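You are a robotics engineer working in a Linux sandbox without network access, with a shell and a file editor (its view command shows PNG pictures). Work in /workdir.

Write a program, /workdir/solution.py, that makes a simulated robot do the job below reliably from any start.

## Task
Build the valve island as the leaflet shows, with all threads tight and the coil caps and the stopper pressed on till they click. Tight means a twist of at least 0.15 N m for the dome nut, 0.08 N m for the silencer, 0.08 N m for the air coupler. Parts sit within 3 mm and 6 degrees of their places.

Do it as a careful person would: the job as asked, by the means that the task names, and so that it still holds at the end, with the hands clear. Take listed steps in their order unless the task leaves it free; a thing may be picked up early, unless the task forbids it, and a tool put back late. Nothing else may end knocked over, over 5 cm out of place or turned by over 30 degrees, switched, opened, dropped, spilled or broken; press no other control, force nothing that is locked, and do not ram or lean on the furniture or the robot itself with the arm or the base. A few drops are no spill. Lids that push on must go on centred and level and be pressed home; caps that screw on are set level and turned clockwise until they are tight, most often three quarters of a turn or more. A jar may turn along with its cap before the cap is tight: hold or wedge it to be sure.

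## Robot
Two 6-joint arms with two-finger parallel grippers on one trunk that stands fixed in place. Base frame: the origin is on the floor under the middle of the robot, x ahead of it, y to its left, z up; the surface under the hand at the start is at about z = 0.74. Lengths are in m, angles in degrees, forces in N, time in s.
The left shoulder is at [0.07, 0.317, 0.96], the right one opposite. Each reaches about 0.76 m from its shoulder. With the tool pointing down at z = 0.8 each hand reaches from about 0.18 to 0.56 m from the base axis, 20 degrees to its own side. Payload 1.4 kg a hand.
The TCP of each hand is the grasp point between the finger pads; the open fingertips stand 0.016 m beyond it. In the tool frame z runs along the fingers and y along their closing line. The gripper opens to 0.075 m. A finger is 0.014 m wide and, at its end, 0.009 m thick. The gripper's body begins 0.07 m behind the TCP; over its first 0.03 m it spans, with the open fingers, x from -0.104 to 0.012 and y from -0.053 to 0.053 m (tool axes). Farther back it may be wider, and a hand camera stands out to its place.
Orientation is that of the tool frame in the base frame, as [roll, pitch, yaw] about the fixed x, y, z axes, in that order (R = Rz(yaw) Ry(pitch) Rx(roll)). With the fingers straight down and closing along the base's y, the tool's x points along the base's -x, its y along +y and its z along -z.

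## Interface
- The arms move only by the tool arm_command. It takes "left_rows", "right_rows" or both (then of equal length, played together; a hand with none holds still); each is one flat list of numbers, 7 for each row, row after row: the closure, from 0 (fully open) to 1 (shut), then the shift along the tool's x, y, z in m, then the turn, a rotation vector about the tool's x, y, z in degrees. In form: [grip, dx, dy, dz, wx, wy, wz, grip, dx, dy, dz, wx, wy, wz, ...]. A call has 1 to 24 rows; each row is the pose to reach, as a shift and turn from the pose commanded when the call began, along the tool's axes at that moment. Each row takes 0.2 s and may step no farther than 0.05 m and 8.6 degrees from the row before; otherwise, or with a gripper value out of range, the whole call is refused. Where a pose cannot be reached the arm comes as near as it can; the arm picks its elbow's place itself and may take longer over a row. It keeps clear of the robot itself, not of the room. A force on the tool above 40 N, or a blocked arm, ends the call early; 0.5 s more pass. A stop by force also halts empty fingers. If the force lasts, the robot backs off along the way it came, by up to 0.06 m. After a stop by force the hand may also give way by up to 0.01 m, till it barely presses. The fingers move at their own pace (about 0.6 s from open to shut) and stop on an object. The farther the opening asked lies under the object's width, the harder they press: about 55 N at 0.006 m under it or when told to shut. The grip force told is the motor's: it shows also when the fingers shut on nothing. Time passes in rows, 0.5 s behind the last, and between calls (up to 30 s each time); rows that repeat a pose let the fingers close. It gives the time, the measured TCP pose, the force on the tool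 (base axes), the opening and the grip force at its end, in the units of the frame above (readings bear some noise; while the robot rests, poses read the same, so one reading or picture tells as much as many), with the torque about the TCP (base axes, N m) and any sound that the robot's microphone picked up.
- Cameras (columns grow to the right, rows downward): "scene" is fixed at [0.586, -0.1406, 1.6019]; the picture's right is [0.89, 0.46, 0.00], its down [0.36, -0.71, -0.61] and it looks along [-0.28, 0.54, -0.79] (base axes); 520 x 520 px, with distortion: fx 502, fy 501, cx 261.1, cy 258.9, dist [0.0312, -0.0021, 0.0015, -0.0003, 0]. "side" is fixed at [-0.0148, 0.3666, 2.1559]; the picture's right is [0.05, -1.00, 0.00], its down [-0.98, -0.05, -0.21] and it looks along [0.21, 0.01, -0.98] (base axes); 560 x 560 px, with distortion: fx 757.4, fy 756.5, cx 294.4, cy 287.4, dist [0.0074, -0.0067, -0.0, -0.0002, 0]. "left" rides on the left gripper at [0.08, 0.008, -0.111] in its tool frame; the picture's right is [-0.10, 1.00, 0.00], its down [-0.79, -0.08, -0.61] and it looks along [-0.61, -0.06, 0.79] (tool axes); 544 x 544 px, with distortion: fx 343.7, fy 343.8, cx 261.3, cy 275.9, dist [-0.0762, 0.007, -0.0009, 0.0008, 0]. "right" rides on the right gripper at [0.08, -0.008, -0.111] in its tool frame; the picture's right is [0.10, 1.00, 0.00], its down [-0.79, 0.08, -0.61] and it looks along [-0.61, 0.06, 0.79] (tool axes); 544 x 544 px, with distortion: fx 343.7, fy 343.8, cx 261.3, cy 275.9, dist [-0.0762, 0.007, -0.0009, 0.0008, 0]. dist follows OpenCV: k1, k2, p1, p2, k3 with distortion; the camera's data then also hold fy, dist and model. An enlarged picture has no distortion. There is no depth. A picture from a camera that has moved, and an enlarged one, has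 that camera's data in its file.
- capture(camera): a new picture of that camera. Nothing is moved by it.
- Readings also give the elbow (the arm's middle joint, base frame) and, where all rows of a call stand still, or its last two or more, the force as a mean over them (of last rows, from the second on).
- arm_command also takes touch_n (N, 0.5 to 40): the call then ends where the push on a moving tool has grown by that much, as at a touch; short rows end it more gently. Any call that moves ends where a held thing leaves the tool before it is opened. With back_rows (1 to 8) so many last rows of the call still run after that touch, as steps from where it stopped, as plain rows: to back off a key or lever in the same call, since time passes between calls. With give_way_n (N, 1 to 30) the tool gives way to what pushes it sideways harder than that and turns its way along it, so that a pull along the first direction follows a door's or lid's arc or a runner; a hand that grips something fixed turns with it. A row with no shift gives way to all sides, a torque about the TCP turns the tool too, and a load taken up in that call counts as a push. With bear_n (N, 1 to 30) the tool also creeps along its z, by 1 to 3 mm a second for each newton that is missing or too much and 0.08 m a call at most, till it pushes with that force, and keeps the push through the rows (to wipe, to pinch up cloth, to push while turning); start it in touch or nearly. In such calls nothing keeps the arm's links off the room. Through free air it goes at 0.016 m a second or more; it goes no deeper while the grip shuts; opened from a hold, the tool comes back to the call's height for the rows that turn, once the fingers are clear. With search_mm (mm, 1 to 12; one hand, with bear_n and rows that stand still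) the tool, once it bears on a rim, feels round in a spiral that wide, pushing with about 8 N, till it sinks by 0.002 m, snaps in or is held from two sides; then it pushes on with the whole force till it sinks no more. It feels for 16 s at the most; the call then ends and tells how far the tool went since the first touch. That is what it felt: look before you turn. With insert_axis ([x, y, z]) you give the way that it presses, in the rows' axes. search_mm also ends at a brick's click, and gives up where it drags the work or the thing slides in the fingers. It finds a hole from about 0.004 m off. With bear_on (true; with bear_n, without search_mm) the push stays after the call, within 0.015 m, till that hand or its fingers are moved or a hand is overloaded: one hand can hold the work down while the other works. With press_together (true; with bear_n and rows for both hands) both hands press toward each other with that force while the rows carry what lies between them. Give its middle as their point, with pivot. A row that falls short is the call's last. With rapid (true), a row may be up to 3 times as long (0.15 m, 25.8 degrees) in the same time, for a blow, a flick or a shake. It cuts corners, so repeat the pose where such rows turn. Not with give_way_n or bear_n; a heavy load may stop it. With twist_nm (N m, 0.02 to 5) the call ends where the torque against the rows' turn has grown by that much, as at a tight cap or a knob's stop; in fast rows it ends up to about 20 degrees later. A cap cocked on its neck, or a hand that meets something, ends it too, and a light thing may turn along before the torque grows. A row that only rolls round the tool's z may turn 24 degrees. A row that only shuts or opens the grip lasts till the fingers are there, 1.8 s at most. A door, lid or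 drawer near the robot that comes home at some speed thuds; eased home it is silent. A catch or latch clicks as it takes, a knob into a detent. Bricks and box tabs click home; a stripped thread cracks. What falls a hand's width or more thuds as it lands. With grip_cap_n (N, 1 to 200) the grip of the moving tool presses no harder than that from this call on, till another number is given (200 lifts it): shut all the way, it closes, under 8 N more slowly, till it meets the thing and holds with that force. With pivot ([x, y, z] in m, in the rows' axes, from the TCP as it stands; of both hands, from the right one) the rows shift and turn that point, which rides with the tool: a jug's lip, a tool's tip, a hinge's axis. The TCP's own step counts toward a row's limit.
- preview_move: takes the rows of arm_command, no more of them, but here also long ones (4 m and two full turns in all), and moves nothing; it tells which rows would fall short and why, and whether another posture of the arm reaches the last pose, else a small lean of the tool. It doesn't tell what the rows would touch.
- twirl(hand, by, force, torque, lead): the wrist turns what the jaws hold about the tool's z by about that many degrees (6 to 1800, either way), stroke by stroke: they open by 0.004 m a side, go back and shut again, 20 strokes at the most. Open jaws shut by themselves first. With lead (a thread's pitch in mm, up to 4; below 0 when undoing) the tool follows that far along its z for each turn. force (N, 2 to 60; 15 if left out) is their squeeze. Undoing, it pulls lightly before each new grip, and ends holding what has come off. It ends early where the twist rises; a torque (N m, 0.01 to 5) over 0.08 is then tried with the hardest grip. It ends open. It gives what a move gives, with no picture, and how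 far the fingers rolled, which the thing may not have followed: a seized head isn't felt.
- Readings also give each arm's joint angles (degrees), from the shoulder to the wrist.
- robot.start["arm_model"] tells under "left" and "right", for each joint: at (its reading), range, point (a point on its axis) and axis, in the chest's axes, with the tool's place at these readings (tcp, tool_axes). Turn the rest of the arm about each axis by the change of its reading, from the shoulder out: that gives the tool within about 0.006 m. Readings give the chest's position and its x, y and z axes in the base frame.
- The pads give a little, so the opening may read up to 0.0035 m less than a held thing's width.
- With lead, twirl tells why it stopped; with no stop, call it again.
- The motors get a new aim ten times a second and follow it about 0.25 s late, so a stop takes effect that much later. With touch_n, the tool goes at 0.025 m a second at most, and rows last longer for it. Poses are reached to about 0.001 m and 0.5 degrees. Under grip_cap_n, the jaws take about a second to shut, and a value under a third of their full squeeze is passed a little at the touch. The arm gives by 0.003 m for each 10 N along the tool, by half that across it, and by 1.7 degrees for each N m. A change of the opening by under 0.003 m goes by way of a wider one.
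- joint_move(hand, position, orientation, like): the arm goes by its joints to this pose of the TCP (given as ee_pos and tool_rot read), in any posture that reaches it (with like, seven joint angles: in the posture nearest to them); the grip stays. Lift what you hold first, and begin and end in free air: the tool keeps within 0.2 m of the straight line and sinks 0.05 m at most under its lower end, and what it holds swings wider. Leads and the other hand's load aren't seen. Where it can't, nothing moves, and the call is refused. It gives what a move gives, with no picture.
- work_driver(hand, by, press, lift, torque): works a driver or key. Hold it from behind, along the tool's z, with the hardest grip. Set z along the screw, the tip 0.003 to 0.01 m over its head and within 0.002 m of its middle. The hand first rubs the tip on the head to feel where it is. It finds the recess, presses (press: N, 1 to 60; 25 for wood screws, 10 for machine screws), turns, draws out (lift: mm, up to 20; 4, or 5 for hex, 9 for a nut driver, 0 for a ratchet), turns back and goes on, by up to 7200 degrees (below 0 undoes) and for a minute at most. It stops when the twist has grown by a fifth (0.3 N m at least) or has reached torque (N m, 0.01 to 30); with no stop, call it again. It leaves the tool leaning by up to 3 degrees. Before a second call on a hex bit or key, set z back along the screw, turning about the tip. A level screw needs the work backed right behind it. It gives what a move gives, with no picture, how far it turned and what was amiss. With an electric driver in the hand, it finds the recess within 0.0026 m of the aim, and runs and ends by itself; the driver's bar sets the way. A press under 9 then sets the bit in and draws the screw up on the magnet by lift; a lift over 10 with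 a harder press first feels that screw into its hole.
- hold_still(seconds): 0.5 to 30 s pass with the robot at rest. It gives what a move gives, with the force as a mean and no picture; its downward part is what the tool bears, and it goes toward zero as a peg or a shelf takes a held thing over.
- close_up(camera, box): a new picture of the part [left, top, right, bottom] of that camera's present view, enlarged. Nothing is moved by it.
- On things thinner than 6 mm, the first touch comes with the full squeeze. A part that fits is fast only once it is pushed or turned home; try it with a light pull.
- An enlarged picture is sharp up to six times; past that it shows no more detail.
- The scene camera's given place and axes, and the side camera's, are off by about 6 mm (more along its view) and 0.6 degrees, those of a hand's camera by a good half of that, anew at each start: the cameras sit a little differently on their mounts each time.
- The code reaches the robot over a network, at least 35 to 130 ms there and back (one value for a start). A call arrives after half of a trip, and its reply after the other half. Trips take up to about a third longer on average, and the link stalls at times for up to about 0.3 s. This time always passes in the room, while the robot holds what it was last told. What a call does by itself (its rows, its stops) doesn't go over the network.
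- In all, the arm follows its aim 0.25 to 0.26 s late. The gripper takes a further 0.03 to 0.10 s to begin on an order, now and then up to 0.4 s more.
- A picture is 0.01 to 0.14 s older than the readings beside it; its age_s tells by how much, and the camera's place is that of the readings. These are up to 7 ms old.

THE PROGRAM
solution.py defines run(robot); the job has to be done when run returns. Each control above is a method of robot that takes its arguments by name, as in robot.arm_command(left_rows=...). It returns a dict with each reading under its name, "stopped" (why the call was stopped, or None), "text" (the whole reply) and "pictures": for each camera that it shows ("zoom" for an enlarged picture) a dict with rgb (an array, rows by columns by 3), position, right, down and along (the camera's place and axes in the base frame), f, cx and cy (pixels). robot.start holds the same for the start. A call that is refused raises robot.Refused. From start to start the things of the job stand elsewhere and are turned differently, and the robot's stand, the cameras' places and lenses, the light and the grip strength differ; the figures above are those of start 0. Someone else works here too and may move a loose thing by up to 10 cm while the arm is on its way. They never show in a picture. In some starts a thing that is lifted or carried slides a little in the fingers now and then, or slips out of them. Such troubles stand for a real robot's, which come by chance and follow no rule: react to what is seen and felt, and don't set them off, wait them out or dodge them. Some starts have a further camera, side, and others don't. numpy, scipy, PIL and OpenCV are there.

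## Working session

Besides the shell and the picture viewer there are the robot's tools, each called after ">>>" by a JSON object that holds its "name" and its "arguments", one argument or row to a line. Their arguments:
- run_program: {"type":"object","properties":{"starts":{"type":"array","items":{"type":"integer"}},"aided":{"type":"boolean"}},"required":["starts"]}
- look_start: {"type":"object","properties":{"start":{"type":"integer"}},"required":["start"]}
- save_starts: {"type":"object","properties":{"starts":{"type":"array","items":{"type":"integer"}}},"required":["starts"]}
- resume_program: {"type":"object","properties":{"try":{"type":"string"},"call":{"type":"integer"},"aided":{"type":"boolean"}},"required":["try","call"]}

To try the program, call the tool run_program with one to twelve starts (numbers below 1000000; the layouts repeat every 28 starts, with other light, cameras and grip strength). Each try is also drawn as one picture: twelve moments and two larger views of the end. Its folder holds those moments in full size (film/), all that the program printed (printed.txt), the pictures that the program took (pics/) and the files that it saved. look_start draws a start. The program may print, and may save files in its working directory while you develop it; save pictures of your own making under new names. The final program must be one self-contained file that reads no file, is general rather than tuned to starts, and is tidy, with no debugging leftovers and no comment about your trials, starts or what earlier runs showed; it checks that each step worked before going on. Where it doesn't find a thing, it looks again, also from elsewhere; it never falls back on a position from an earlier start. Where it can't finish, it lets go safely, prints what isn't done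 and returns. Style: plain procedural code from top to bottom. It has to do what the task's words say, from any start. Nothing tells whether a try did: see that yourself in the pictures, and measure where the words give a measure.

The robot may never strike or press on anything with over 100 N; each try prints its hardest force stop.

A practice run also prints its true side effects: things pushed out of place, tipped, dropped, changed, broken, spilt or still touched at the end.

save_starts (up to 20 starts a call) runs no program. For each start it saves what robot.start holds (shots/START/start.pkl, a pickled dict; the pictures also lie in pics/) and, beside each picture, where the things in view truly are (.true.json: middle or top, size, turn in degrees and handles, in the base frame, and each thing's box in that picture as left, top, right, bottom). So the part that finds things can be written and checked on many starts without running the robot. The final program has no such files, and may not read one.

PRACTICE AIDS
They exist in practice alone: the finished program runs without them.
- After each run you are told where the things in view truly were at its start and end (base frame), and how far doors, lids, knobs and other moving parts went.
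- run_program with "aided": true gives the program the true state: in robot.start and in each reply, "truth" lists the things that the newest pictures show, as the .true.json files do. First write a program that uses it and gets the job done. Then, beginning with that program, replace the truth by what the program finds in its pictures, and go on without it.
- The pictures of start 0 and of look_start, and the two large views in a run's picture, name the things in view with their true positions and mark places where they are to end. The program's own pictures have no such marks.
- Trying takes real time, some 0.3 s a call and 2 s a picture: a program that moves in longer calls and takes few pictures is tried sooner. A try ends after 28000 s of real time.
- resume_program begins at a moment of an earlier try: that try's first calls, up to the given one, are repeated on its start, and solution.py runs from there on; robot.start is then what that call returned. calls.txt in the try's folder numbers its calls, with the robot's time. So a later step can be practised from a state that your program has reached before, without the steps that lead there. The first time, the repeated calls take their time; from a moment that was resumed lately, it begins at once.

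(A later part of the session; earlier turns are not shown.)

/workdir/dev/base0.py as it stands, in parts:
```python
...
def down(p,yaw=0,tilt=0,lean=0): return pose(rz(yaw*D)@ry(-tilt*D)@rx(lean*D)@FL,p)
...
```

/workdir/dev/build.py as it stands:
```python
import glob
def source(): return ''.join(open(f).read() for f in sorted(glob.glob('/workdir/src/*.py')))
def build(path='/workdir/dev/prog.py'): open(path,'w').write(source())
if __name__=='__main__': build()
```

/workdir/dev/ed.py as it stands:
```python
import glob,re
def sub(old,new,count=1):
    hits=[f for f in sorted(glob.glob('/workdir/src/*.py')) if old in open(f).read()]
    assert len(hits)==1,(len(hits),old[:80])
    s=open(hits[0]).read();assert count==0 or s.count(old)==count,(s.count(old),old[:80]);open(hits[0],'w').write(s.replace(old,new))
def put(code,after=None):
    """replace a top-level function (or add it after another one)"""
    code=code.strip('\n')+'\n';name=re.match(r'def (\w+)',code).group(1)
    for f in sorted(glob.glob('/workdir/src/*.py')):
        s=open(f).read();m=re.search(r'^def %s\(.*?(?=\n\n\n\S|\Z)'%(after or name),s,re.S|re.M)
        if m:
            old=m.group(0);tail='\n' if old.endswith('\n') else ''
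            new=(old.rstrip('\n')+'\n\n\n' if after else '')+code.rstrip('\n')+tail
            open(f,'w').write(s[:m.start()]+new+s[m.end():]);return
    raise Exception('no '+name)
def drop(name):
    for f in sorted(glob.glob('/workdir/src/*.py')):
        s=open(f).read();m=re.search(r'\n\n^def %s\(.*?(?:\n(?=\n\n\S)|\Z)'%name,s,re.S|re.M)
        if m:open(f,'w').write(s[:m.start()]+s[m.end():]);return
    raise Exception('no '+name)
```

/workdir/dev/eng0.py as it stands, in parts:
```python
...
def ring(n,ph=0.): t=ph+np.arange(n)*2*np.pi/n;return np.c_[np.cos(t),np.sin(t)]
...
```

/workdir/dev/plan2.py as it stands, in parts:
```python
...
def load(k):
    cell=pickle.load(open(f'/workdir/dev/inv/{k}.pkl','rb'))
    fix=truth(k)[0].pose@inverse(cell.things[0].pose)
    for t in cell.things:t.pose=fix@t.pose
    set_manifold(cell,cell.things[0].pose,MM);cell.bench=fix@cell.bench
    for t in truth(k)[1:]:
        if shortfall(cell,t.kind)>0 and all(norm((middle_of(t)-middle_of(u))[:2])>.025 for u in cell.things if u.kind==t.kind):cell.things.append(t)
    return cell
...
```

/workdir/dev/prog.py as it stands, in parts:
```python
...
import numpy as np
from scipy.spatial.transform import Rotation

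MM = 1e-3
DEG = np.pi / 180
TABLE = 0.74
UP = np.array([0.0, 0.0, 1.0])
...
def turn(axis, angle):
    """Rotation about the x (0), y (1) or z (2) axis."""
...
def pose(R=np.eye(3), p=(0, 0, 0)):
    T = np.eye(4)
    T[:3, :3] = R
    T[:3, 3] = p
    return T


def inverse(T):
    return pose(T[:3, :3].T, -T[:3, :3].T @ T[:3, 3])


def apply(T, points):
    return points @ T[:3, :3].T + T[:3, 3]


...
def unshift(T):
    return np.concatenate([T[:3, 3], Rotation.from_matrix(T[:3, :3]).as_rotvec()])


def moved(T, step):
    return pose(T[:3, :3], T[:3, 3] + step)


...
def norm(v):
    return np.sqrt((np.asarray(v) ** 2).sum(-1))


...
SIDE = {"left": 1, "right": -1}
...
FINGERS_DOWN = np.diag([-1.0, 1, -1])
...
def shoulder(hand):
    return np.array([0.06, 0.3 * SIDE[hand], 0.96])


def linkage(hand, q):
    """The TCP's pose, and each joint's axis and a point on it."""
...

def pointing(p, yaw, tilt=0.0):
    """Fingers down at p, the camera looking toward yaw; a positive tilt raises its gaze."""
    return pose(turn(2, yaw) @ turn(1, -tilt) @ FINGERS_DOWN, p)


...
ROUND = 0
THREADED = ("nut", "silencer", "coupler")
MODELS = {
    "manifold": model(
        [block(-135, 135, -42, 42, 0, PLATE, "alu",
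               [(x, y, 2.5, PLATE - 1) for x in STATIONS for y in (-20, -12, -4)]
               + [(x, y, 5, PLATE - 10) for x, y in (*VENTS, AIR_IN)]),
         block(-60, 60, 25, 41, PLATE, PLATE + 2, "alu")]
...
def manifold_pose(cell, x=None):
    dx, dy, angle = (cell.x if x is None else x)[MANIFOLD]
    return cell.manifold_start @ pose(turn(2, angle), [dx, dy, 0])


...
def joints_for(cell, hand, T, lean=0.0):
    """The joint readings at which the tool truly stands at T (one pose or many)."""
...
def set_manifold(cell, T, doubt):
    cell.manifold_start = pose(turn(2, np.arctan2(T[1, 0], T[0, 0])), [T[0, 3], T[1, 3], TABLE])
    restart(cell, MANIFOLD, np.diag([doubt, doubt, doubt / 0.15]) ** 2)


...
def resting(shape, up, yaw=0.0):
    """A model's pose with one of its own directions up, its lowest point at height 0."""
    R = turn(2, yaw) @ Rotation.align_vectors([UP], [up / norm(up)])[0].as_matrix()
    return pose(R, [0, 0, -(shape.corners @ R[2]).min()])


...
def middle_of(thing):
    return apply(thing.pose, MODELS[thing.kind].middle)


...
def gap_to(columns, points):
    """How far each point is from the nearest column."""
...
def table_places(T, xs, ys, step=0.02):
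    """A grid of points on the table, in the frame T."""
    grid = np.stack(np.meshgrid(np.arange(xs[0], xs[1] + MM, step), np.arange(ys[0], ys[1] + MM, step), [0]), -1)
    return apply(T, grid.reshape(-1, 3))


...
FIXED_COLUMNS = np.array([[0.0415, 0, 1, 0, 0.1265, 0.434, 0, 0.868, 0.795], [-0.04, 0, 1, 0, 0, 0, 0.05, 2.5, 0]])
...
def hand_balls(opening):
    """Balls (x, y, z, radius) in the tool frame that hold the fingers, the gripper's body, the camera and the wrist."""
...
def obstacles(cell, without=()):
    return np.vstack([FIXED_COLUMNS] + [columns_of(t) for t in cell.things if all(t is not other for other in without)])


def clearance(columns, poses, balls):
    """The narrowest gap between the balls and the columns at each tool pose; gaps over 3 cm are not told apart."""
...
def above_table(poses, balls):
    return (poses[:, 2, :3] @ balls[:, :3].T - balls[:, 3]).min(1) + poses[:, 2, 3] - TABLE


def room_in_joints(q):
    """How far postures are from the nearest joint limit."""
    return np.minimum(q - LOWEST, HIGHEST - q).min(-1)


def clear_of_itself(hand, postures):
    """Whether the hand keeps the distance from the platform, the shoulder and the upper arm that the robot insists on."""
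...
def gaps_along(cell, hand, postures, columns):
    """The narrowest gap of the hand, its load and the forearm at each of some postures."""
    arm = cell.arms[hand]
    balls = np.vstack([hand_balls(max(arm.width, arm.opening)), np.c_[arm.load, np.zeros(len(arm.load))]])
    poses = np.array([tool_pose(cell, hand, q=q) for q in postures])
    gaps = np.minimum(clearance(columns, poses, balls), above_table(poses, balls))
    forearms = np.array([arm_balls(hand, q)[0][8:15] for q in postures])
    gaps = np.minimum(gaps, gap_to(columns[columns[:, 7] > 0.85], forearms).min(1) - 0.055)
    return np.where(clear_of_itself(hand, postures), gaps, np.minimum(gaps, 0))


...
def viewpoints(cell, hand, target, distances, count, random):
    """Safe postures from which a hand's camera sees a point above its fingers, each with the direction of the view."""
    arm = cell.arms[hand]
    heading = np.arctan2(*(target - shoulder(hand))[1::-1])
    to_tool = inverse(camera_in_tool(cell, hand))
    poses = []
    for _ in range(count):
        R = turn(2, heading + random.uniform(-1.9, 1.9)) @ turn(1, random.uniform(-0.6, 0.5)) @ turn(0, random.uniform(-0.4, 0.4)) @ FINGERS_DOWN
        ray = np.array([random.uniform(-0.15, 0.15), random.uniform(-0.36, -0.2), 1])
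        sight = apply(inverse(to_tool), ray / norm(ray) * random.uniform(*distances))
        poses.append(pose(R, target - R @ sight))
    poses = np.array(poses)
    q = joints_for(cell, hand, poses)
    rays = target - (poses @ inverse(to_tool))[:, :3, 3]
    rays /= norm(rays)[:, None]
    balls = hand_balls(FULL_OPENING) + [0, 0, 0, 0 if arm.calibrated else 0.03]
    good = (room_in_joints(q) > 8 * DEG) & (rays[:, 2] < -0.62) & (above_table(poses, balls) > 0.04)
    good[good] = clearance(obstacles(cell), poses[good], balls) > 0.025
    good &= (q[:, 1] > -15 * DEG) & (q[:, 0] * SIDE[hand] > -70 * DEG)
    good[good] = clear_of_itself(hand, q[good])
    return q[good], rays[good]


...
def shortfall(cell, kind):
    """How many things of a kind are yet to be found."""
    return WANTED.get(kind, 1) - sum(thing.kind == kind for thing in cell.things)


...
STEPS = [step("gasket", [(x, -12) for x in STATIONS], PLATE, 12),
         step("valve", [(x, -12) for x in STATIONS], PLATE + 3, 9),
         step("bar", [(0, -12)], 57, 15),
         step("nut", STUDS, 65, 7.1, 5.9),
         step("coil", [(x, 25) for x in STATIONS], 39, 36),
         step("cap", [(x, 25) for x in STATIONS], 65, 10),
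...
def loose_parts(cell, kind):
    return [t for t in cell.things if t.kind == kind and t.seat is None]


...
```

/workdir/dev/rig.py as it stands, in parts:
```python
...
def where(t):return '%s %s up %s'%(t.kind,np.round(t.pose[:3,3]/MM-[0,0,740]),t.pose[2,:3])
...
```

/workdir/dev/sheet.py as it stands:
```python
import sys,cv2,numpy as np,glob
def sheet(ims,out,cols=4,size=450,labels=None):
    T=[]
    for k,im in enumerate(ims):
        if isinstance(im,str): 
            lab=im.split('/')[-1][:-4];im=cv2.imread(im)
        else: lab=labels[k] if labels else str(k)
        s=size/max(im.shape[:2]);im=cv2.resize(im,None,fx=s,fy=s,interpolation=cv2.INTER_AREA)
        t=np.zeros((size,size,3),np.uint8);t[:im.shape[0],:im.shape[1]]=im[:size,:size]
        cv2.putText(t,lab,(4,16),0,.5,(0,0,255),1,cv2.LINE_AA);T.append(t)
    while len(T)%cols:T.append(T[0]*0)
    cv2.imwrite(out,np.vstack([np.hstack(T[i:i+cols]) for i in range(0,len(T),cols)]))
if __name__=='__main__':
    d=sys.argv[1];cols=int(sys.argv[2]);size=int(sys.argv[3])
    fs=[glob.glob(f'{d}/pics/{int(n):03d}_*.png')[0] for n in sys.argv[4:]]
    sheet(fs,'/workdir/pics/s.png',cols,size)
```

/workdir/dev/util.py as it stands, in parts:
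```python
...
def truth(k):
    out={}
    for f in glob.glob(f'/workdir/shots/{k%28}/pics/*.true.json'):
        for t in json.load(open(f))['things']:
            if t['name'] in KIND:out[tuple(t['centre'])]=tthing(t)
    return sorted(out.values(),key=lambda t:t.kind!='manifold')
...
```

```bash
cd /workdir; cat dev/util.py | head -70; cat dev/diag.py | head -40; python - <<'E'
import json
for k in (6,14,26,21):
    d=json.load(open(f'/workdir/shots/{k}/pics/'+[f for f in __import__('os').listdir(f'/workdir/shots/{k}/pics') if f.endswith('scene.true.json')][0]))
    print(k,type(d), (d if isinstance(d,list) else d.get('things'))[0] if k==6 else '')
E
```

```text
import sys,pickle,json,time,glob,os;sys.path.insert(0,'/workdir/dev')
import build;build.build()
from prog import *
import prog
from sheet import sheet
np.set_printoptions(precision=2,suppress=True,linewidth=170)
KIND={'valve manifold':'manifold','valve gasket':'gasket','air valve':'valve','solenoid coil':'coil','clamp bar':'bar','coil cap':'cap','dome nut':'nut','silencer':'silencer','air coupler':'coupler'}
def tthing(t):
    k=KIND[t['name']];m=MODELS[k];R=turn(2,t['yaw']*DEG);p=np.array(t['centre'])-R@m.middle;p[2]=t['foot_top_z'][0];return Record(kind=k,pose=pose(R,p),tilt=t['tilt'],centre=np.array(t['centre']),seat=None)
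def truth(k):
    out={}
    for f in glob.glob(f'/workdir/shots/{k%28}/pics/*.true.json'):
        for t in json.load(open(f))['things']:
            if t['name'] in KIND:out[tuple(t['centre'])]=tthing(t)
    return sorted(out.values(),key=lambda t:t.kind!='manifold')
def overlay(v,things,k=1,text=True):
    im=cv2.resize(v.rgb[:,:,::-1],None,fx=k,fy=k,interpolation=cv2.INTER_CUBIC);u=Record(**vars(v));u.f=v.f*k;u.c=(v.c+.5)*k-.5
    for t in things:
        c=paint(np.zeros(im.shape[:2],np.uint8),u,MODELS[t.kind],t.pose);e=(cv2.dilate(c,np.ones((2,2)))!=cv2.erode(c,np.ones((2,2))));im[e]=(255,0,255)
        if text and e.any():
            p=pixels_of(u,middle_of(t));r=getattr(t,'rating',None);cv2.putText(im,t.kind+('' if r is None else ' %d/%d'%(r.fit*100,r.spill*100)),(int(p[0])+8,int(p[1])-8),0,.5,(0,255,255),1,cv2.LINE_AA)
    return im
def show_edges(v,e,k=1):
    im=cv2.resize(v.rgb[:,:,::-1],None,fx=k,fy=k,interpolation=cv2.INTER_CUBIC)
    for p in e.pixels: cv2.circle(im,tuple(int(round(((x+.5)*k-.5)*16)) for x in p),10,(0,0,255),-1,cv2.LINE_AA,4)
    return im
sys.modules['prog']=prog
def unpack(u):
    v=Record(**vars(u));v.rgb=cv2.imdecode(u.rgb,1);v.hidden=cv2.imdecode(u.hidden,0);return v
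def mload(run,n):
    d=pickle.load(open(f'/workdir/runs/{run}/m/{n:03d}.pkl','rb'));d['view']=unpack(d['view']);return Record(**d)
def fit_image(v,fit,k=1):
    im=cv2.resize(v.rgb[:,:,::-1],None,fx=k,fy=k,interpolation=cv2.INTER_CUBIC)
    if fit is not None:
        for p in project(v,apply(fit.pose,fit.edges.points)):cv2.circle(im,tuple(int(round(((x+.5)*k-.5)*16)) for x in p),11,(255,0,255),-1,cv2.LINE_AA,4)
    return im
def pfile(f):
    p=json.load(open(f[:-3]+'json'));p['rgb']=cv2.imread(f)[:,:,::-1];return view_of(p)
def mosaic(run):
    lens=pfile(f'/workdir/runs/{run}/pics/000_scene.png');tiles=[]
    for f in sorted(glob.glob(f'/workdir/runs/{run}/pics/*.png'),key=lambda f:int(f.split('/')[-1].split('_')[0])):
        if '/000_' in f:continue
        t=pfile(f)
        if norm(t.pose[:3,3]-lens.pose[:3,3])>.01:break
        tiles.append(t)
    v=piece_together(lens,tiles);cell=Record(arms={h:Record(q=FOLDED+[SIDE[h]*PARKED,0,0,0,0,0]) for h in SIDE});hide_robot(cell,v)
    v.table=table_colour(v, table_places(pose(p=on_level(lens, lens.c, TABLE)[0]), (-0.22, 0.22), (-0.22, 0.22), 0.008));return v
RUNS=sorted(os.path.basename(d) for d in glob.glob('/workdir/runs/01[01]_*'))
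def drives(run):
    f=open(f'/workdir/runs/{run}/drives.pkl','rb');out=[]
    while 1:
        try:out.append(Record(**pickle.load(f)))
        except EOFError:return out
import re
def replies(run):
    out={}
    for blk in re.split(r'\n(?=\d+ \w+ \{)','\n'+open(f'/workdir/runs/{run}/texts.txt').read()):
        m=re.match(r'(\d+) (\w+)',blk)
        if m and m.group(2)=='arm_command':
            d={}
            for l in blk.split('\n')[1:]:
                if ': ' in l:
                    k,v=l.strip().split(': ',1)
                    try:d[k]=np.array(eval(v))
                    except Exception:d[k]=v
            out[int(m.group(1))]=d
    return out
from plan2 import *
def slack(cell,hand,poses,opening,columns):
    balls=hand_balls(opening);q,ab=joints_for(cell,hand,poses),joints_for(cell,hand,backed_off(poses,HOVER))
    room=np.minimum(room_in_joints(q),room_in_joints(ab))/DEG;tab=np.minimum(above_table(poses,balls*[1,1,1,0])+1.5*MM,above_table(poses,balls[balls[:,2]<-.015])+2*MM)/MM
    ok=np.flatnonzero((room>-3)&(tab>-4)&(q[:,0]*SIDE[hand]>-80*DEG));gap=np.full(len(poses),-99.);gap[ok]=clearance(columns,poses[ok],balls)/MM
    me=np.zeros(len(poses));ok=ok[gap[ok]>-6];me[ok]=clear_of_itself(hand,q[ok])&clear_of_itself(hand,ab[ok]);return room,tab,gap,me
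def diag(cell,t):
    s='';cols=obstacles(cell,[t]);rough=GRASPS[t.kind,True];rnd=np.random.default_rng(0);s+=' up%s'%t.pose[2,:3]
    for h in SIDE:
        n=np.isfinite(taking_costs(cell,h,t,rough,cols)[0]).sum();s+='\n    %s finite %d'%(h,n)
        if n:continue
        for place in (SITES[t.kind]+SPARE_SITES.get(t.kind,[]))[:4]:
            N=4000;P=np.c_[rnd.uniform(-45,66,N),rnd.uniform(-40,40,N),rnd.uniform(-180,180,N) if MODELS[t.kind].symmetry in(0,6) else rnd.uniform(-45,45,N),rnd.integers(0,2,N)]
            T=t.pose@np.array([grasp_at(place,f,a*DEG,b*DEG,c*DEG) for a,b,c,f in P]);room,tab,gap,me=slack(cell,h,T,place.width+12*MM,cols)
            sc=np.minimum(np.minimum(room,tab),gap)-10*(me==0);good=sc>-1.5
            k=(np.where(good,-abs(P[:,1])*1.5-abs(P[:,2])*(MODELS[t.kind].symmetry in(1,2))+sc,-999+sc)).argmax()
            if sc[k]>-40:s+=' | w%.0f n%d t/l/s %s room %.0f tab %.0f gap %.0f self %d'%(place.width/MM,good.sum(),P[k,:3].round(),room[k],tab[k],gap[k],me[k])
    return s
def one(k):
    cell=load(k);s='';M=cell.things[0].pose
    for seat in itertools.chain(*STEPS):
            c=loose_parts(cell,seat.kind)
            if not c:cell.things.append(Record(kind=seat.kind,pose=M@seat.pose,seat=seat.pose));continue
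            for i in range(4):
                p=plan_move(cell,c,seat)
                if p is None:t=c[0];s+='%d %s--(%.3f,%.3f)'%(k,seat.kind,*t.pose[:2,3])+diag(cell,t)+'\n';break
                t=p.thing
                if p.spot is None:break
                t.pose=p.spot
            t.seat=seat.pose;t.pose=M@seat.pose
    return s
if __name__=='__main__':
    from multiprocessing import Pool
    for r in Pool(2).imap(one,[int(a) for a in sys.argv[1:]]):print(r,flush=True,end='')
6 <class 'dict'> {'name': 'valve manifold', 'centre': [0.412, 0.027, 0.776], 'size': [0.27, 0.084, 0.072], 'yaw': -133.0, 'tilt': 0, 'foot_top_z': [0.74, 0.812], 'box': [210, 211, 325, 322]}
14 <class 'dict'> 
26 <class 'dict'> 
21 <class 'dict'> 
```

```bash
cd /workdir; for f in $(grep -l "HEARD.*snap" runs/0*/log.txt); do echo $f; grep -B6 -A5 "HEARD.*snap" $f | cut -d']' -f2- | sed 's/  */ /g; s/\[ /[/g' | grep -v measure | cut -c1-150; grep "CHECK \(cap\|stopper\)" $f | cut -c1-120; done | head -60; grep -h -B12 -A1 "heard: *pop" runs/028_start11/texts.txt | cut -c1-200 | grep -v left_
```

```text
runs/025_start3/log.txt
 seat off [0.66 -1.23 19.4 ] [-0.18 -0.36 0.81] F [-0.5 0. 1.2] M [0. 0.01 0.02] w 17.0
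 drive right 5 err [1.5 -0.32 1.06] dq [0.11 -0.01 -0.23 0.04 -0.55 -0.05] F [-0.8 1.3 0.6] Mz 0.02 w 17.0 z 88.5 
 seat off [-0.01 1.35 4.67] [0.23 -0.6 0.05] F [-0.8 1.3 0.6] M [0.01 0. 0.02] w 17.0
 ENTERED cap tries 2 off [0.2 0.55 5.4 ] [-0.03 -0.63 0.08] F [-0.8 1.3 0.6] M [0.01 0. 0.02] w 17.0
 HEARD snap
 drive right 5 {'free': False} err [0.63 -0.98 -1.18] dq [0. 0.29 -0.16 0.01 -0.42 -0.07] F [-1. 0.2 8.7] Mz -0.06 w 16.9 z 82.0 
 drive right 4 {'free': False} err [0.35 -0.43 0. ] dq [-0.06 0.14 -0.24 0.22 -0.03 -0.02] F [-1.98 0.31 1.45] Mz -0.01 w 16.9 z 82.3 
 drive right 4 err [-4.41 -4.3 -6.55] dq [-0.25 -0.47 2.37 -1.77 -0.2 0.34] F [0.2 -0.6 -0.4] Mz -0.06 w 33.6 z 100.8 
[259 367/457/42] CHECK cap [0.18 0.38 0.13] [-0.33 -0.54 -0.02] manifold [3.79 5.56 2.16]
runs/028_start11/log.txt
 drive right 6 err [1.34 0. 1.96] dq [-0.1 0.1 -0.64 0.54 -0.07 0.01] F [0.6 -0.3 0.4] Mz 0.03 w 39.2 z 57.0 
 shut stopper from 39.2 to 13.6 (15.0) site in tool [0.67 1.14 11.47]
 drive right 4 {'free': False} err [-1.35 -0.51 -2.63] dq [0.08 0.12 0.4 -0.29 -0.01 -0.07] F [1. 1.6 9.7] Mz 0.00 w 13.4 z 53.3 
 drive right 4 {'free': False} err [-2.48 0.62 -4.68] dq [0.2 0.32 0.5 -0.58 0.19 -0.09] F [1.5 1.4 13.8] Mz 0.01 w 13.4 z 51.3 
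 drive right 5 {'free': False} err [-2.57 0.42 -5.47] dq [0.19 0.31 0.7 -0.78 0.2 -0.1 ] F [0.3 -0.2 12.6] Mz -0.02 w 13.4 z 51.2 
 drive right 5 {'free': False} err [-4.21 -0.57 -8.25] dq [0.19 -0.13 2.2 -1.98 0.4 -0.11] F [2.1 3. 22.5] Mz -0.07 w 13.4 z 47.9 
 HEARD snap
 drive right 4 {'free': False} err [1.76 0.73 5.87] dq [0.04 -0.98 0.45 -0.31 -0.4 0.07] F [0.77 0.09 4.27] Mz 0.00 w 13.4 z 53.9 
 HEARD pop
 drive right 4 err [1.06 0.15 -2.8 ] dq [-0.09 -0.27 1.14 -1.42 0.01 0.02] F [0.1 -0.7 -1.4] Mz 0.02 w 30.3 z 76.8 
[212 365/394/32] CHECK stopper [-0.29  0.85  1.15] [-0.02 -0.07 -0.  ] manifold [ -1.16 -16.56  -3.09]
[226 384/412/32] CHECK stopper [-0.42  0.68  1.08] [0.82 0.36 0.  ] manifold [ -0.81 -16.44  -3.19]
runs/028_start15/log.txt
 seat off [0.61 1.34 20.12] [-0.05 1.07 -0. ] F [-0.2 -1. 1.9] M [0.05 0. 0.01] w 13.7
 drive left 5 err [1.41 0.6 2.31] dq [-0.02 -0.23 -0.33 0.32 -0.03 -0.06] F [0.7 0. 1.9] Mz 0.03 w 13.7 z 63.1 
 seat off [0.29 0.99 7.46] [-0.17 -0.08 -0.1 ] F [0.7 0. 1.9] M [0.05 0.06 0.03] w 13.7
 ENTERED stopper tries 1 off [0.29 0.45 7.96] [-0.58 -0.07 -0.02] F [0.7 0. 1.9] M [0.05 0.06 0.03] w 13.7
 HEARD snap
 drive left 6 {'free': False} err [0.62 0.64 -1.62] dq [0.08 0.35 -0.1 -0.27 -0.04 0.06] F [1.2 0.5 8.6] Mz 0.01 w 13.0 z 53.8 
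 drive left 4 {'free': False} err [0.35 0.12 0.79] dq [0.01 -0.11 -0.07 0.1 -0.05 -0.07] F [0.98 0.57 3.33] Mz 0.05 w 13.0 z 54.9 
 drive left 4 err [-4.46 -2.14 -4.49] dq [0.06 -0.05 1.36 -0.94 -0.02 -0.02] F [0.8 0. -1.4] Mz -0.01 w 29.4 z 75.6 
[197 385/395/33] CHECK stopper [-0.26 -0.03 -0.24] [0.92 0.02 0.01] manifold [-1.61 -7.21  1.65]
right_ee_pos: [0.3715, 0.055, 0.7958]
right_tool_rot: [-179.3, 8.7, -119.7]
right_ft_force: [-0.2, -0.7, 1.0]
right_mean force: [0.06, -0.52, 1.24]
right_moment: [-0.01, -0.03, -0.01]
right_gripper_width: 0.0303
right_gripper_force: 0.0
right_joint angles: [49.3, 55.0, 0.0, 65.1, 51.2, 89.0, -10.8]
right_elbow: [0.2141, -0.1198, 1.1127]
right joints allow a turn about the tool's z of: [130.0, -110.0]
chest position: [0.0009, 0.0011, 0.9602]
chest axes: [[1.0, 0.0, 0.0], [0.0, 1.0, 0.0], [0.0, 0.0, 1.0]]
heard: pop
224 arm_command {'right_rows': 4} 
```

```bash
cd /workdir; cat > dev/t.py <<'E'
from plan2 import *
for k in range(28):
    cell=load(k);s=''
    H=[t for t in cell.things if t.kind=='holder']
    for t in cell.things:
        if t.kind in('silencer','coupler','stopper'):
            s+=' %s z%.0f%s'%(t.kind[:3],(t.pose[2,3]-TABLE)/MM,'' if t.pose[2,2]>.9 else 'L')
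    far=[(t.kind,t.pose[:2,3].round(3).tolist(),round(t.pose[2,2],1)) for t in cell.things if t.kind in WANTED and min(norm((t.pose[:3,3]-shoulder(h))[:2]) for h in SIDE)>.66]
    print(k,s,far)
E
OMP_NUM_THREADS=1 python dev/t.py | sed 's/np.float64//g'
```

```text
0  sto z-0 sil z-0 sil z-0 cou z-0 []
1  sto z-0 sil z-0 sil z-0 cou z11L [('silencer', [0.727, -0.195], (1.0)), ('nut', [0.706, 0.123], (1.0))]
2  sto z-0 sil z-0 sil z-0 cou z-0 []
3  sto z8L sil z-0 sil z-0 cou z-0 []
4  sil z-0 sil z-0 sto z-0 cou z-0 [('valve', [0.73, 0.144], (1.0)), ('silencer', [0.718, 0.016], (1.0)), ('cap', [0.739, -0.158], (1.0))]
5  sil z-0 sil z-0 sto z-0 cou z-0 [('valve', [0.724, 0.378], (1.0)), ('coupler', [0.701, 0.071], (1.0))]
6  sto z8L sil z-0 sil z-0 cou z-0 [('valve', [0.756, 0.14], (1.0)), ('valve', [0.703, -0.005], (1.0)), ('stopper', [0.734, 0.06], (0.0))]
7  sil z0 sil z0 sto z-0 cou z-0 [('gasket', [0.544, 0.754], (1.0))]
8  sto z-0 sil z-0 sil z-0 cou z-0 []
9  sto z-0 sil z-0 sil z-0 cou z-0 [('valve', [0.72, 0.099], (1.0)), ('gasket', [0.733, 0.192], (1.0)), ('nut', [0.738, -0.092], (1.0))]
10  sil z-0 sto z8L sil z-0 cou z-0 []
11  sil z-0 sto z-0 sil z-0 cou z-0 [('nut', [0.741, -0.311], (1.0))]
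12  sto z-0 sil z-0 sil z-0 cou z-0 []
13  sil z-0 sto z-0 sil z-0 cou z-0 [('coil', [0.717, -0.118], (1.0)), ('coil', [0.702, 0.138], (1.0))]
14  sto z-0 sil z-0 sil z-0 cou z-0 [('nut', [0.729, -0.003], (1.0))]
15  sto z-0 sil z-0 sil z-0 cou z-0 []
16  sto z-0 sil z-0 sil z-0 cou z-0 []
17  sto z-0 sil z0 sil z-0 cou z-0 [('cap', [0.729, 0.189], (1.0)), ('silencer', [0.67, -0.025], (1.0))]
18  sto z-0 sil z10L sil z-0 cou z-0 []
19  sto z-0 sil z-0 sil z-0 cou z-0 [('silencer', [0.739, 0.037], (1.0)), ('bar', [0.734, -0.125], (1.0))]
20  sto z-0 sil z0 sil z-0 cou z-0 []
21  sto z-0 sil z-0 sil z-0 cou z-0 [('valve', [0.711, -0.108], (1.0))]
22  sil z-0 sil z-0 sto z-0 cou z-0 [('valve', [0.734, -0.069], (1.0)), ('stopper', [0.726, 0.019], (1.0))]
23  sto z-0 sil z-0 sil z-0 cou z-0 []
24  sil z-0 sil z-0 sto z-0 cou z-0 []
25  sil z-0 sto z-0 sil z-0 cou z-0 []
26  sto z-0 sil z-0 sil z-0 cou z-0 [('valve', [0.745, 0.145], (1.0)), ('valve', [0.783, 0.337], (1.0)), ('stopper', [0.73, 0.003], (1.0))]
27  sto z-0 sil z-0 sil z-0 cou z-0 [('gasket', [0.604, 0.687], (1.0))]
```

```bash
cd /workdir; cp -r src src_bak3; cat > src/j_grasps.py <<'E'


# ---------------------------------------------------------------- choosing grasps
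#
# A part goes to its seat in one grasp where that suits both ends. Otherwise it is taken
# in any way that works, and set down upright on a free spot from which a good grasp is open.

TIP = 16 * MM
HOVER = 35 * MM
TIP_CORNERS = np.array([[x, y, TIP] for x in (-6 * MM, 6 * MM) for y in (-0.5, 0.5)])


def site(point, line, width, floor, force=30, cost=0.0):
    """Where a part is gripped: the point, the closing line's angle about z, the width, the tips' lowest height."""
    return Record(point=np.array(point) * MM, axis=turn(2, line * DEG)[:, 0], width=width * MM, floor=floor * MM, force=force, cost=cost)


SITES = {
    "gasket": [site((0, 0, 1.5), 90, 48, 0, 20), site((0, 0, 1.5), 0, 24, 0, 20, 1.0)],
    "valve": [site((0, 3, 21), 0, 22, 10)],
    "bar": [site((0, 0, 4), 90, 16, 1, 40)],
    "nut": [site((0, 0, 5.5), 90, 10, 3.5)],
    "coil": [site((0, 0, 18), 0, 22, 9)],
    "cap": [site((0, 0, 7), 0, 18, 2.5)],
    "silencer": [site((0, 0, 11), 90, 17, 9)],
    "coupler": [site((0, 0, 31), 0, 21.8, 20)],
    "stopper": [site((0, 0, 21), 0, 15, 16)],
}
TILT_COST = {"gasket": 4, "valve": 1, "bar": 3, "nut": 6, "coil": 1, "cap": 2, "silencer": 6, "coupler": 6, "stopper": 2}


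def grasp_at(place, side, tilt):
    """The tool's pose in the part's frame, with its y along one side of the closing line and tilted about that."""
    R = np.c_[np.cross(side * place.axis, UP), side * place.axis, UP] @ turn(1, -tilt) @ FINGERS_DOWN
    G = pose(R, place.point - R[:, 2] * (7 + 7 * abs(tilt)) * MM)
    return moved(G, UP * max(place.floor - apply(G, TIP_CORNERS)[:, 2].min(), 0))


GRASPS = {kind: [Record(site=place, tool=grasp_at(place, side, tilt), opening=place.width, cost=place.cost + TILT_COST[kind] * abs(tilt))
                 for place in places for side in (1, -1)[:1 + (MODELS[kind].symmetry == 1)] for tilt in np.array([-22, -12, 0, 12, 25, 35]) * DEG]
          for kind, places in SITES.items()}


def copies(repeats):
    """The turns about z under which a part stays the same."""
    return np.array([pose(turn(2, angle)) for angle in np.arange(repeats or 24) * 2 * np.pi / (repeats or 24)])


def backed_off(poses, distance):
    """Tool poses drawn back from a part: upward between the fingers, or along them where they point toward the platform."""
    back, line = -poses[..., :3, 2], poses[..., :3, 1]
    upward = UP - line * line[..., 2:] * (abs(line[..., 2:]) > 0.15)
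    near = (poses[..., 0, 3] < 0.21) & (abs(poses[..., 1, 3]) < 0.48) & (back[..., 0] > 0)
    poses = poses.copy()
    poses[..., :3, 3] += distance * np.where(near[..., None], back, upward / norm(upward)[..., None])
    return poses


def table_gaps(poses, balls):
    """The hand's room over the table at each pose; the fingertips may touch it."""
    return np.where(above_table(poses, balls * [1, 1, 1, 0]) > -3 * MM, above_table(poses, balls[balls[:, 2] < -0.015]) + 2 * MM, -1)


def pose_costs(cell, hand, poses, opening, columns):
    """How awkward each tool pose is, along with the way to it; infinite where it cannot be had."""
    balls = hand_balls(opening)
    q, above = joints_for(cell, hand, poses), joints_for(cell, hand, backed_off(poses, HOVER))
    room = np.minimum(room_in_joints(q), room_in_joints(above))
    good = np.flatnonzero((room > 0) & (q[:, 0] * SIDE[hand] > -80 * DEG))
    gaps = np.full(len(poses), -1.0)
    gaps[good] = table_gaps(poses[good], balls)
    good = np.flatnonzero(gaps > -1.5 * MM)
    gaps[good] = np.minimum(gaps[good], clearance(columns, poses[good], balls))
    near = (gaps > -1.5 * MM) & (poses[:, 0, 3] < 0.36)
    gaps[near] = np.minimum(gaps[near], np.minimum(gap_to_itself(hand, q[near]), gap_to_itself(hand, above[near])) / 2)
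    good = gaps > -1.5 * MM
    costs = np.full(len(poses), np.inf)
    costs[good] = 3 * np.exp(-gaps[good] / (3 * MM)) + 3 * np.exp(-room[good] / (8 * DEG)) + 0.15 * q[good, 5] ** 2
    return costs


def mixed_costs(cell, hand, tools, openings, columns):
    """The costs of tool poses whose openings differ along the first axis."""
    openings = np.round(np.asarray(openings) / (2 * MM)) * 2 * MM
    costs = np.empty(tools.shape[:-2])
    for opening in np.unique(openings):
        some = openings == opening
        costs[some] = pose_costs(cell, hand, tools[some].reshape(-1, 4, 4), opening, columns).reshape(costs[some].shape)
    return costs


def grasp_costs(cell, hand, kind, poses, margin, columns):
    """The cost of the hand's pose for each good grasp (rows) with the part at each pose (columns), and those poses."""
    tools = poses @ np.array([grasp.tool for grasp in GRASPS[kind]])[:, None]
    return mixed_costs(cell, hand, tools, [grasp.opening + 2 * margin for grasp in GRASPS[kind]], columns), tools


def going_costs(cell, hand, tools):
    """What it costs to go and grip at some tool poses: more for a long way, and for those like one that failed."""
    costs = 0.3 * norm(joints_for(cell, hand, tools) - cell.arms[hand].q)
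    for failed in cell.tried:
        costs += 2.5 * np.exp(-norm((tools - failed)[..., :3, 3]) / 0.04 - ((tools - failed)[..., :3, :3] ** 2).sum((-1, -2)) / 1.5)
    return costs


def seating_costs(cell, hand, seat, columns):
    """The cost of each good grasp at a seat, and the part's best pose there in the manifold's frame."""
    poses = seat.pose @ copies(ROUND if seat.kind in THREADED else MODELS[seat.kind].symmetry)
    costs = grasp_costs(cell, hand, seat.kind, manifold_pose(cell) @ poses, 2.5 * MM, columns)[0]
    if seat.kind in THREADED:
        costs = np.mean([np.roll(costs, k, 1) for k in range(5)], 0)
    return costs.min(1) + [grasp.cost for grasp in GRASPS[seat.kind]], poses[costs.argmin(1)]


def working_hands(cell):
    return [hand for hand, arm in cell.arms.items() if arm.calibrated]


def plan_direct(cell, thing, seat):
    """The best single grasp from a part's place to its seat."""
    columns, starts = obstacles(cell, [thing]), thing.pose @ copies(MODELS[thing.kind].symmetry)
    plans = []
    for hand in working_hands(cell):
        costs, tools = grasp_costs(cell, hand, thing.kind, starts, 5 * MM, columns)
        back, goals = seating_costs(cell, hand, seat, columns)
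        costs += going_costs(cell, hand, tools) + back[:, None]
        k, copy = np.unravel_index(costs.argmin(), costs.shape)
        plans.append(Record(cost=costs.min(), hand=hand, thing=thing, grasp=GRASPS[thing.kind][k], start=starts[copy], seat=goals[k]))
    return min(plans, key=lambda plan: plan.cost)


# ---------------------------------------------------------------- moving a part to a better place

SKIN_STEP = 2 * MM
RELAY_COST = 2.5
LYING_COST = 25


def skin_of(shape):
    """Points all over a part's outside; for each the closing line through it, and the part's width and middle along that."""
    counts = np.ceil(np.ptp(shape.corners, axis=0) / SKIN_STEP - 0.1)
    grid = np.stack(np.meshgrid(*[np.arange(n) - (n - 1) / 2 for n in counts]), -1).reshape(-1, 3) * SKIN_STEP + shape.middle
    points, axes = [], []
    for solid in shape.solids:
        heights = grid @ solid.normals.T - solid.offsets
        k, face = np.nonzero((heights > -SKIN_STEP) & (heights.max(1, keepdims=True) <= 0))
        normals = solid.normals[face]
        on_face = grid[k] - normals * heights[k, face][:, None]
        bare = np.all([((on_face + 0.3 * MM * normals) @ s.normals.T - s.offsets).max(1) > 0 for s in shape.solids], 0)
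        bare &= (on_face @ solid.normals.T - solid.offsets).max(1) < 0.01 * MM
        points += list(on_face[bare])
        axes += [n if abs(n[2]) > 0.99 else n * [1, 1, 0] / norm(n[:2]) for n in normals[bare]]
    points, axes = np.array(points), np.array(axes)
    spans = [((points - p) @ axis)[norm(np.cross(points - p, axis)) < 2.5 * MM] for p, axis in zip(points, axes)]
    low, high = np.array([[span.min(), span.max()] for span in spans]).T
    return Record(points=points, axes=axes, widths=high - low, middles=points + axes * (low + high)[:, None] / 2, centre=points.mean(0))


SKINS = {kind: skin_of(MODELS[kind]) for kind in SITES}


def releases_of(kind):
    """The attitudes in which a part may be let go, those in which it then settles, and what each costs."""
    shape, centre = MODELS[kind], SKINS[kind].centre
    foot = shape.corners[shape.corners[:, 2] < 0.5 * MM] - centre
    ways = [(np.eye(4), np.eye(4), 0.0)]
    for way, share in itertools.product(copies(12)[:, :3, 0], (0.4, 0.7, 1)):
        edge = (foot @ way).max()
        lean = share * min(0.7 * np.arctan2(edge, centre[2]), np.arcsin(min(8 * MM / edge, 1)))
        ways.append((resting(shape, UP * np.cos(lean) - way * np.sin(lean)), np.eye(4), 4 * share ** 2))
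    for copy, up in itertools.product(copies(shape.symmetry or 12), shape.lying):
        rest = resting(shape, copy[:3, :3] @ up)
        ways.append((rest, rest, LYING_COST * (1 - rest[2, 2])))
    return Record(poses=np.array([way[0] for way in ways]), rests=np.array([way[1] for way in ways]), costs=np.array([way[2] for way in ways]))


RELEASES = {kind: releases_of(kind) for kind in SITES}


def release_costs(kind, tools, opening):
    """The cost of each way to let go (columns) of a part that is held with some tool poses in its frame (rows)."""
    poses = (pose(p=TABLE * UP) @ RELEASES[kind].poses @ tools[:, None]).reshape(-1, 4, 4)
    gaps = np.full(len(poses), -1.0)
    steep = poses[:, 2, 2] < -0.35
    gaps[steep] = table_gaps(poses[steep], hand_balls(opening + 8 * MM))
    costs = np.where(gaps > 0, 3 * np.exp(-abs(gaps) / (4 * MM)) + 2 * (1 + poses[:, 2, 2]), np.inf)
    return costs.reshape(len(tools), -1) + RELEASES[kind].costs


def strew_grasps(random, thing, count):
    """Random tool poses round a part that keep the fingertips over its support; some stand askew to the faces they grip."""
    skin, T = SKINS[thing.kind], thing.pose
    k = random.choice(np.flatnonzero((abs(skin.axes @ T[2, :3]) < 0.6) & (abs(skin.widths - 0.029) < 0.023)), count)
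    R = Rotation.from_euler("ZYX", random.uniform([-180, -68, -45], [180, 48, 45], (count, 3)), degrees=True).as_matrix() @ FINGERS_DOWN
    axes = skin.axes[k] @ T[:3, :3].T
    turning = np.cross(R[:, :, 1], axes * np.sign((axes * R[:, :, 1]).sum(1))[:, None])
    turning /= np.sinc(np.arcsin(np.minimum(norm(turning), 1)) / np.pi)[:, None]
    askew = np.minimum(np.clip(random.uniform(-25, 50, count), 0, 42) * DEG, norm(turning))
    rest = turning * (askew / norm(turning))[:, None]
    openings = skin.widths[k] + askew * random.uniform(8 * MM, 26 * MM, count)
    tools, squared = np.tile(np.eye(4), (2, count, 1, 1))
    tools[:, :3, :3] = Rotation.from_rotvec(turning - rest).as_matrix() @ R
    squared[:, :3, :3] = Rotation.from_rotvec(turning).as_matrix() @ R
    middles = apply(T, skin.middles[k])
    tools[:, :3, 3] = middles - (tools[:, :3, :3] @ random.uniform([-3 * MM, 0, 5 * MM], [3 * MM, 0, 14 * MM], (count, 3))[..., None])[..., 0]
    floors = (tools[:, 2, 3] + TIP * tools[:, 2, 2] - 6 * MM * abs(tools[:, 2, 0]) - (openings / 2 + 6 * MM) * abs(tools[:, 2, 1])
              - apply(T, MODELS[thing.kind].corners)[:, 2].min())
    tools[:, :3, 3] += (backed_off(tools, 1.0) - tools)[:, :3, 3] * (np.maximum(-floors, 0) / np.sqrt(1 - tools[:, 2, 1] ** 2))[:, None]
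    squared[:, :3, 3] = middles + Rotation.from_rotvec(rest).apply(tools[:, :3, 3] - middles)
    return Record(k=k, tools=tools, squared=squared, askew=askew, openings=openings, floors=floors)


def between_fingers(points, tools, margin):
    """For each tool pose, where points lie along its closing line; zero for those beside the fingers."""
    x, y, z = ((points - tools[:, None, :3, 3]) @ tools[:, :3, :3]).T
    heel = np.interp(z, [-44 * MM, 0, TIP], [-95 * MM, -14 * MM, -6 * MM])
    return (y * ((z < TIP - MM + margin) & (x < 6 * MM + margin) & (x > heel - margin))).T


def rough_grasps(cell, hand, thing, count, columns):
    """The best few of many random grasps that bite well and let the part be set down."""
    skin, many = SKINS[thing.kind], strew_grasps(cell.random, thing, count)
    points, widths, own = apply(thing.pose, skin.points), skin.widths[many.k], inverse(thing.pose)
    lever = norm(np.cross(skin.middles - skin.centre, skin.axes))[many.k]
    costs = (mixed_costs(cell, hand, many.tools, many.openings + 8 * MM, columns) + going_costs(cell, hand, many.tools)
             + 11 * many.askew + 1.5 * (1 + many.tools[:, 2, 2]) + lever / 0.025)
    grasps = []
    for some in np.array_split([k for k in np.argsort(costs)[:1200] if costs[k] < np.inf], 12):
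        if not len(some):
            break
        held, half = between_fingers(points, many.squared[some], 0), widths[some, None] / 2
        area = np.minimum((held > half - MM).sum(1), (held < MM - half).sum(1)) * SKIN_STEP ** 2
        passed = np.max([abs(between_fingers(points, backed_off(many.tools[some], d), 2 * MM)).max(1) for d in (0, 9 * MM)], 0)
        good = (area > 10 * MM ** 2) & (abs(held) < half + 1.2 * MM).all(1) & (passed < many.openings[some] / 2 + 1.5 * MM)
        for k, bite in zip(some[good], area[good]):
            place = Record(point=skin.middles[many.k[k]], axis=skin.axes[many.k[k]], width=widths[k],
                           floor=many.floors[k] * (many.floors[k] > MM), force=20 if thing.kind == "gasket" else 50)
            grasp = Record(site=place, tool=own @ many.tools[k], squared=own @ many.squared[k], opening=many.openings[k],
                           cost=costs[k] + 70 * MM ** 2 / bite)
            grasp.promise = grasp.cost + release_costs(thing.kind, grasp.squared[None], place.width).min()
            grasps.append(grasp)
    return sorted((grasp for grasp in grasps if grasp.promise < np.inf), key=lambda grasp: grasp.promise)[:6]


def free_spots(cell, columns):
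    """Poses at a few places amid the things on the table, well apart, with room round them and within easy reach."""
    places = table_places(cell.bench, (-0.42, 0.42), (-0.08, 0.24), 0.015)
    reach = np.array([norm((places - shoulder(hand))[:, :2]) for hand in working_hands(cell)])
    merits = np.minimum(gap_to(columns, places + [0, 0, 2 * MM]), 0.08) - 0.25 * abs(reach - 0.38).min(0)
    merits += 0.015 * (reach.max(0) < 0.5) - (places[:, 0] < 0.25) + 0.005 * cell.random.random(len(places))
    inside = (places[:, :2] @ cell.ground[:, :2].T + cell.ground[:, 2]).max(1) < -0.035
    spots = []
    for place in places[inside][np.argsort(-merits[inside])[:500]]:
        if len(spots) < 9 and all(norm(place - spot) > 0.07 for spot in spots):
            spots.append(place)
    return np.array([pose(p=spot) @ copies(12) for spot in spots])


def body_balls(kind):
    """Points all over a part's outline, as balls without size."""
    solids = MODELS[kind].solids
    points = [np.linspace(a, b, int(norm(b - a) / (8 * MM)) + 2)[1:] for s in solids for ring in (s.a, s.b)
              for a, b in zip(ring[::1 + len(ring) // 8], np.roll(ring[::1 + len(ring) // 8], 1, 0))]
    return np.c_[np.vstack(points), np.zeros(sum(map(len, points)))]


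def onward_costs(cell, seat, spots, columns):
    """What it will cost to bring a part to a seat from each of some upright poses."""
    costs = np.min([(grasp_costs(cell, hand, seat.kind, spots.reshape(-1, 4, 4), 5 * MM, columns)[0]
                     + seating_costs(cell, hand, seat, columns)[0][:, None]).min(0) for hand in working_hands(cell)], 0)
    repeats = MODELS[seat.kind].symmetry or 12
    return np.minimum(np.tile(costs.reshape(len(spots), repeats, -1).min(1), repeats).ravel(), 20)


def plan_release(cell, hand, thing, tool, width, spots, onward, columns):
    """Where to let go of a part that is held with a tool pose in its frame; one that has to lie is laid with its top toward the arm."""
    spots, ways = spots.reshape(-1, 4, 4), RELEASES[thing.kind]
    first = release_costs(thing.kind, tool[None], width)[0]
    best = Record(cost=np.inf)
    for k in np.argsort(first)[:12]:
        if first[k] + onward.min() + 2 < best.cost:
            poses, rests = spots @ ways.poses[k], spots @ ways.rests[k]
            inward = (shoulder(hand) - rests[:, :3, 3]) * [1, 1, 0]
            gaps = clearance(columns, rests, body_balls(thing.kind))
            costs = (first[k] + pose_costs(cell, hand, poses @ tool, width + 8 * MM, columns) + 2 * norm((poses - thing.pose)[:, :3, 3])
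                     + np.where(gaps > 8 * MM, 3 * np.exp(-abs(gaps) / (8 * MM)), np.inf)
                     + np.where(rests[:, 2, 2] > 0.9, onward, onward.min() + 4 - 4 * (rests[:, :3, 2] * inward).sum(1) / norm(inward)))
            if costs.min() < best.cost:
                best = Record(cost=costs.min(), pose=poses[costs.argmin()], rest=rests[costs.argmin()])
    return best


def plan_relay(cell, thing, seat):
    """The best grasp with which to set a part down on a spot from which it can go to its seat."""
    columns = obstacles(cell, [thing])
    spots = free_spots(cell, columns)
    onward = onward_costs(cell, seat, spots, columns)
    best = Record(cost=np.inf)
    for count in (2000, 12000, 60000):
        for hand in working_hands(cell):
            for grasp in rough_grasps(cell, hand, thing, count, columns):
                if RELAY_COST + grasp.promise + onward.min() < best.cost:
                    cost = RELAY_COST + grasp.cost + plan_release(cell, hand, thing, grasp.squared, grasp.site.width, spots, onward, columns).cost
                    best = min(best, Record(cost=cost, hand=hand, thing=thing, grasp=grasp, start=thing.pose, seat=None), key=lambda plan: plan.cost)
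        if best.cost < onward.min() + np.log(count) + 2:
            break
    return best


def plan_move(cell, things, seat):
    """The cheapest next move that brings one of some like parts to a seat or nearer to it, or None."""
    best = min((plan_direct(cell, thing, seat) for thing in things), key=lambda plan: plan.cost)
    for thing in things:
        if best.cost > (RELAY_COST + 4 if best.seat is not None else 14):
            best = min(best, plan_relay(cell, thing, seat), key=lambda plan: plan.cost)
    return best if best.cost < np.inf else None
E
cat > dev/e.py <<'E'
from ed import *
sub('''from scipy.spatial.transform import Rotation''','''from scipy.spatial import ConvexHull
from scipy.spatial.transform import Rotation''')
drop('pointing')
drop('clear_of_itself')
put('''
def gap_to_itself(hand, postures):
    """How much more room the hand has, at each posture, from the platform, the shoulder and the upper arm than the robot insists on."""
    balls = hand_balls(0.04)
    balls = balls[balls[:, 0] < 0.06]
    gaps = np.ones(len(postures))
    for k, q in enumerate(postures):
        T, _, (base, lift, elbow, *_) = linkage(hand, q)
        if min(T[0, 3], T[0, 3] - 0.2 * T[0, 2]) < 0.33:
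            points, own = apply(T, balls[:, :3]), np.vstack([np.linspace(base - 0.1 * UP, base, 4), np.linspace(lift, elbow, 8)])
            to_arm = (norm(points[:, None] - own) - np.repeat([0.085, 0.073], [4, 8])).min(1)
            gaps[k] = (np.minimum(gap_to(FIXED_COLUMNS, points) - 2 * MM, to_arm) - balls[:, 3]).min()
    return gaps
''','room_in_joints')
sub('''    return np.where(clear_of_itself(hand, postures), gaps, np.minimum(gaps, 0))''','''    return np.minimum(gaps, 3 * gap_to_itself(hand, postures))''')
sub('''    good[good] = clear_of_itself(hand, q[good])''','''    good[good] = gap_to_itself(hand, q[good]) > 0.01''')
E
cd dev; python e.py; cd ..; cat > dev/plan2.py <<'E'
from util import *
def load(k):
    cell=pickle.load(open(f'/workdir/dev/inv/{k}.pkl','rb'))
    fix=truth(k)[0].pose@inverse(cell.things[0].pose)
    for t in cell.things:t.pose=fix@t.pose
    set_manifold(cell,cell.things[0].pose,MM);cell.bench=fix@cell.bench
    for t in truth(k)[1:]:
        if shortfall(cell,t.kind)>0 and all(norm((middle_of(t)-middle_of(u))[:2])>.025 for u in cell.things if u.kind==t.kind):cell.things.append(t)
    cell.ground=ConvexHull(np.vstack([apply(t.pose,MODELS[t.kind].corners)[:,:2] for t in cell.things if t.kind!='leaflet'])).equations
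    return cell
def desc(p):
    g=p.grasp;T=p.start@g.tool;return '%s%s%s%.0f'%(p.thing.kind,'' if p.seat is not None else '>',p.hand[0].upper(),p.cost)+('' if p.seat is not None else '(t%.0f a%.0f)'%(np.arccos(-T[2,2])/DEG,norm(unshift(inverse(g.tool)@g.squared)[3:])/DEG))
def one(k):
    cell=load(k);s='';t0=time.time();M=cell.things[0].pose;n=0
    for st in STEPS:
        for seat in st:
            c=loose_parts(cell,seat.kind)
            if not c:
                cell.things.append(Record(kind=seat.kind,pose=M@seat.pose,seat=seat.pose));s+=' ?'+seat.kind;continue
            for i in range(4):
                p=plan_move(cell,c,seat)
                if p is None:t=c[0];s+=' %s--(%.2f,%.2f)'%(seat.kind,*t.pose[:2,3]);break
                t=p.thing
                if p.cost>(9 if p.seat is not None else 17):s+=' '+desc(p)
                if p.seat is not None:break
                cols=obstacles(cell,[t]);spots=free_spots(cell,cols);r=plan_release(cell,p.hand,t,p.grasp.squared,p.grasp.site.width,spots,onward_costs(cell,seat,spots,cols),cols)
                t.pose=r.rest;n+=1;s+='L' if r.rest[2,2]<.9 else ''
            t.seat=seat.pose;t.pose=M@seat.pose
    return '%d %d relays %.0fs'%(k,n,time.time()-t0)+s
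if __name__=='__main__':
    from multiprocessing import Pool
    for r in Pool(2).imap(one,[int(a) for a in sys.argv[1:]] or range(28)):print(r,flush=True)
E
time OMP_NUM_THREADS=1 python dev/plan2.py 0 1 14 21
```

```text
0 3 relays 12s nut--(0.16,0.33)
1 8 relays 16s gasket--(0.69,0.21) coupler>L36(t35 a0)L
14 2 relays 3s nut--(0.73,-0.00)
21 4 relays 19s gasketR11 gasket--(0.62,-0.02)
real	0m35.720s
user	0m50.684s
sys	0m0.372s
```

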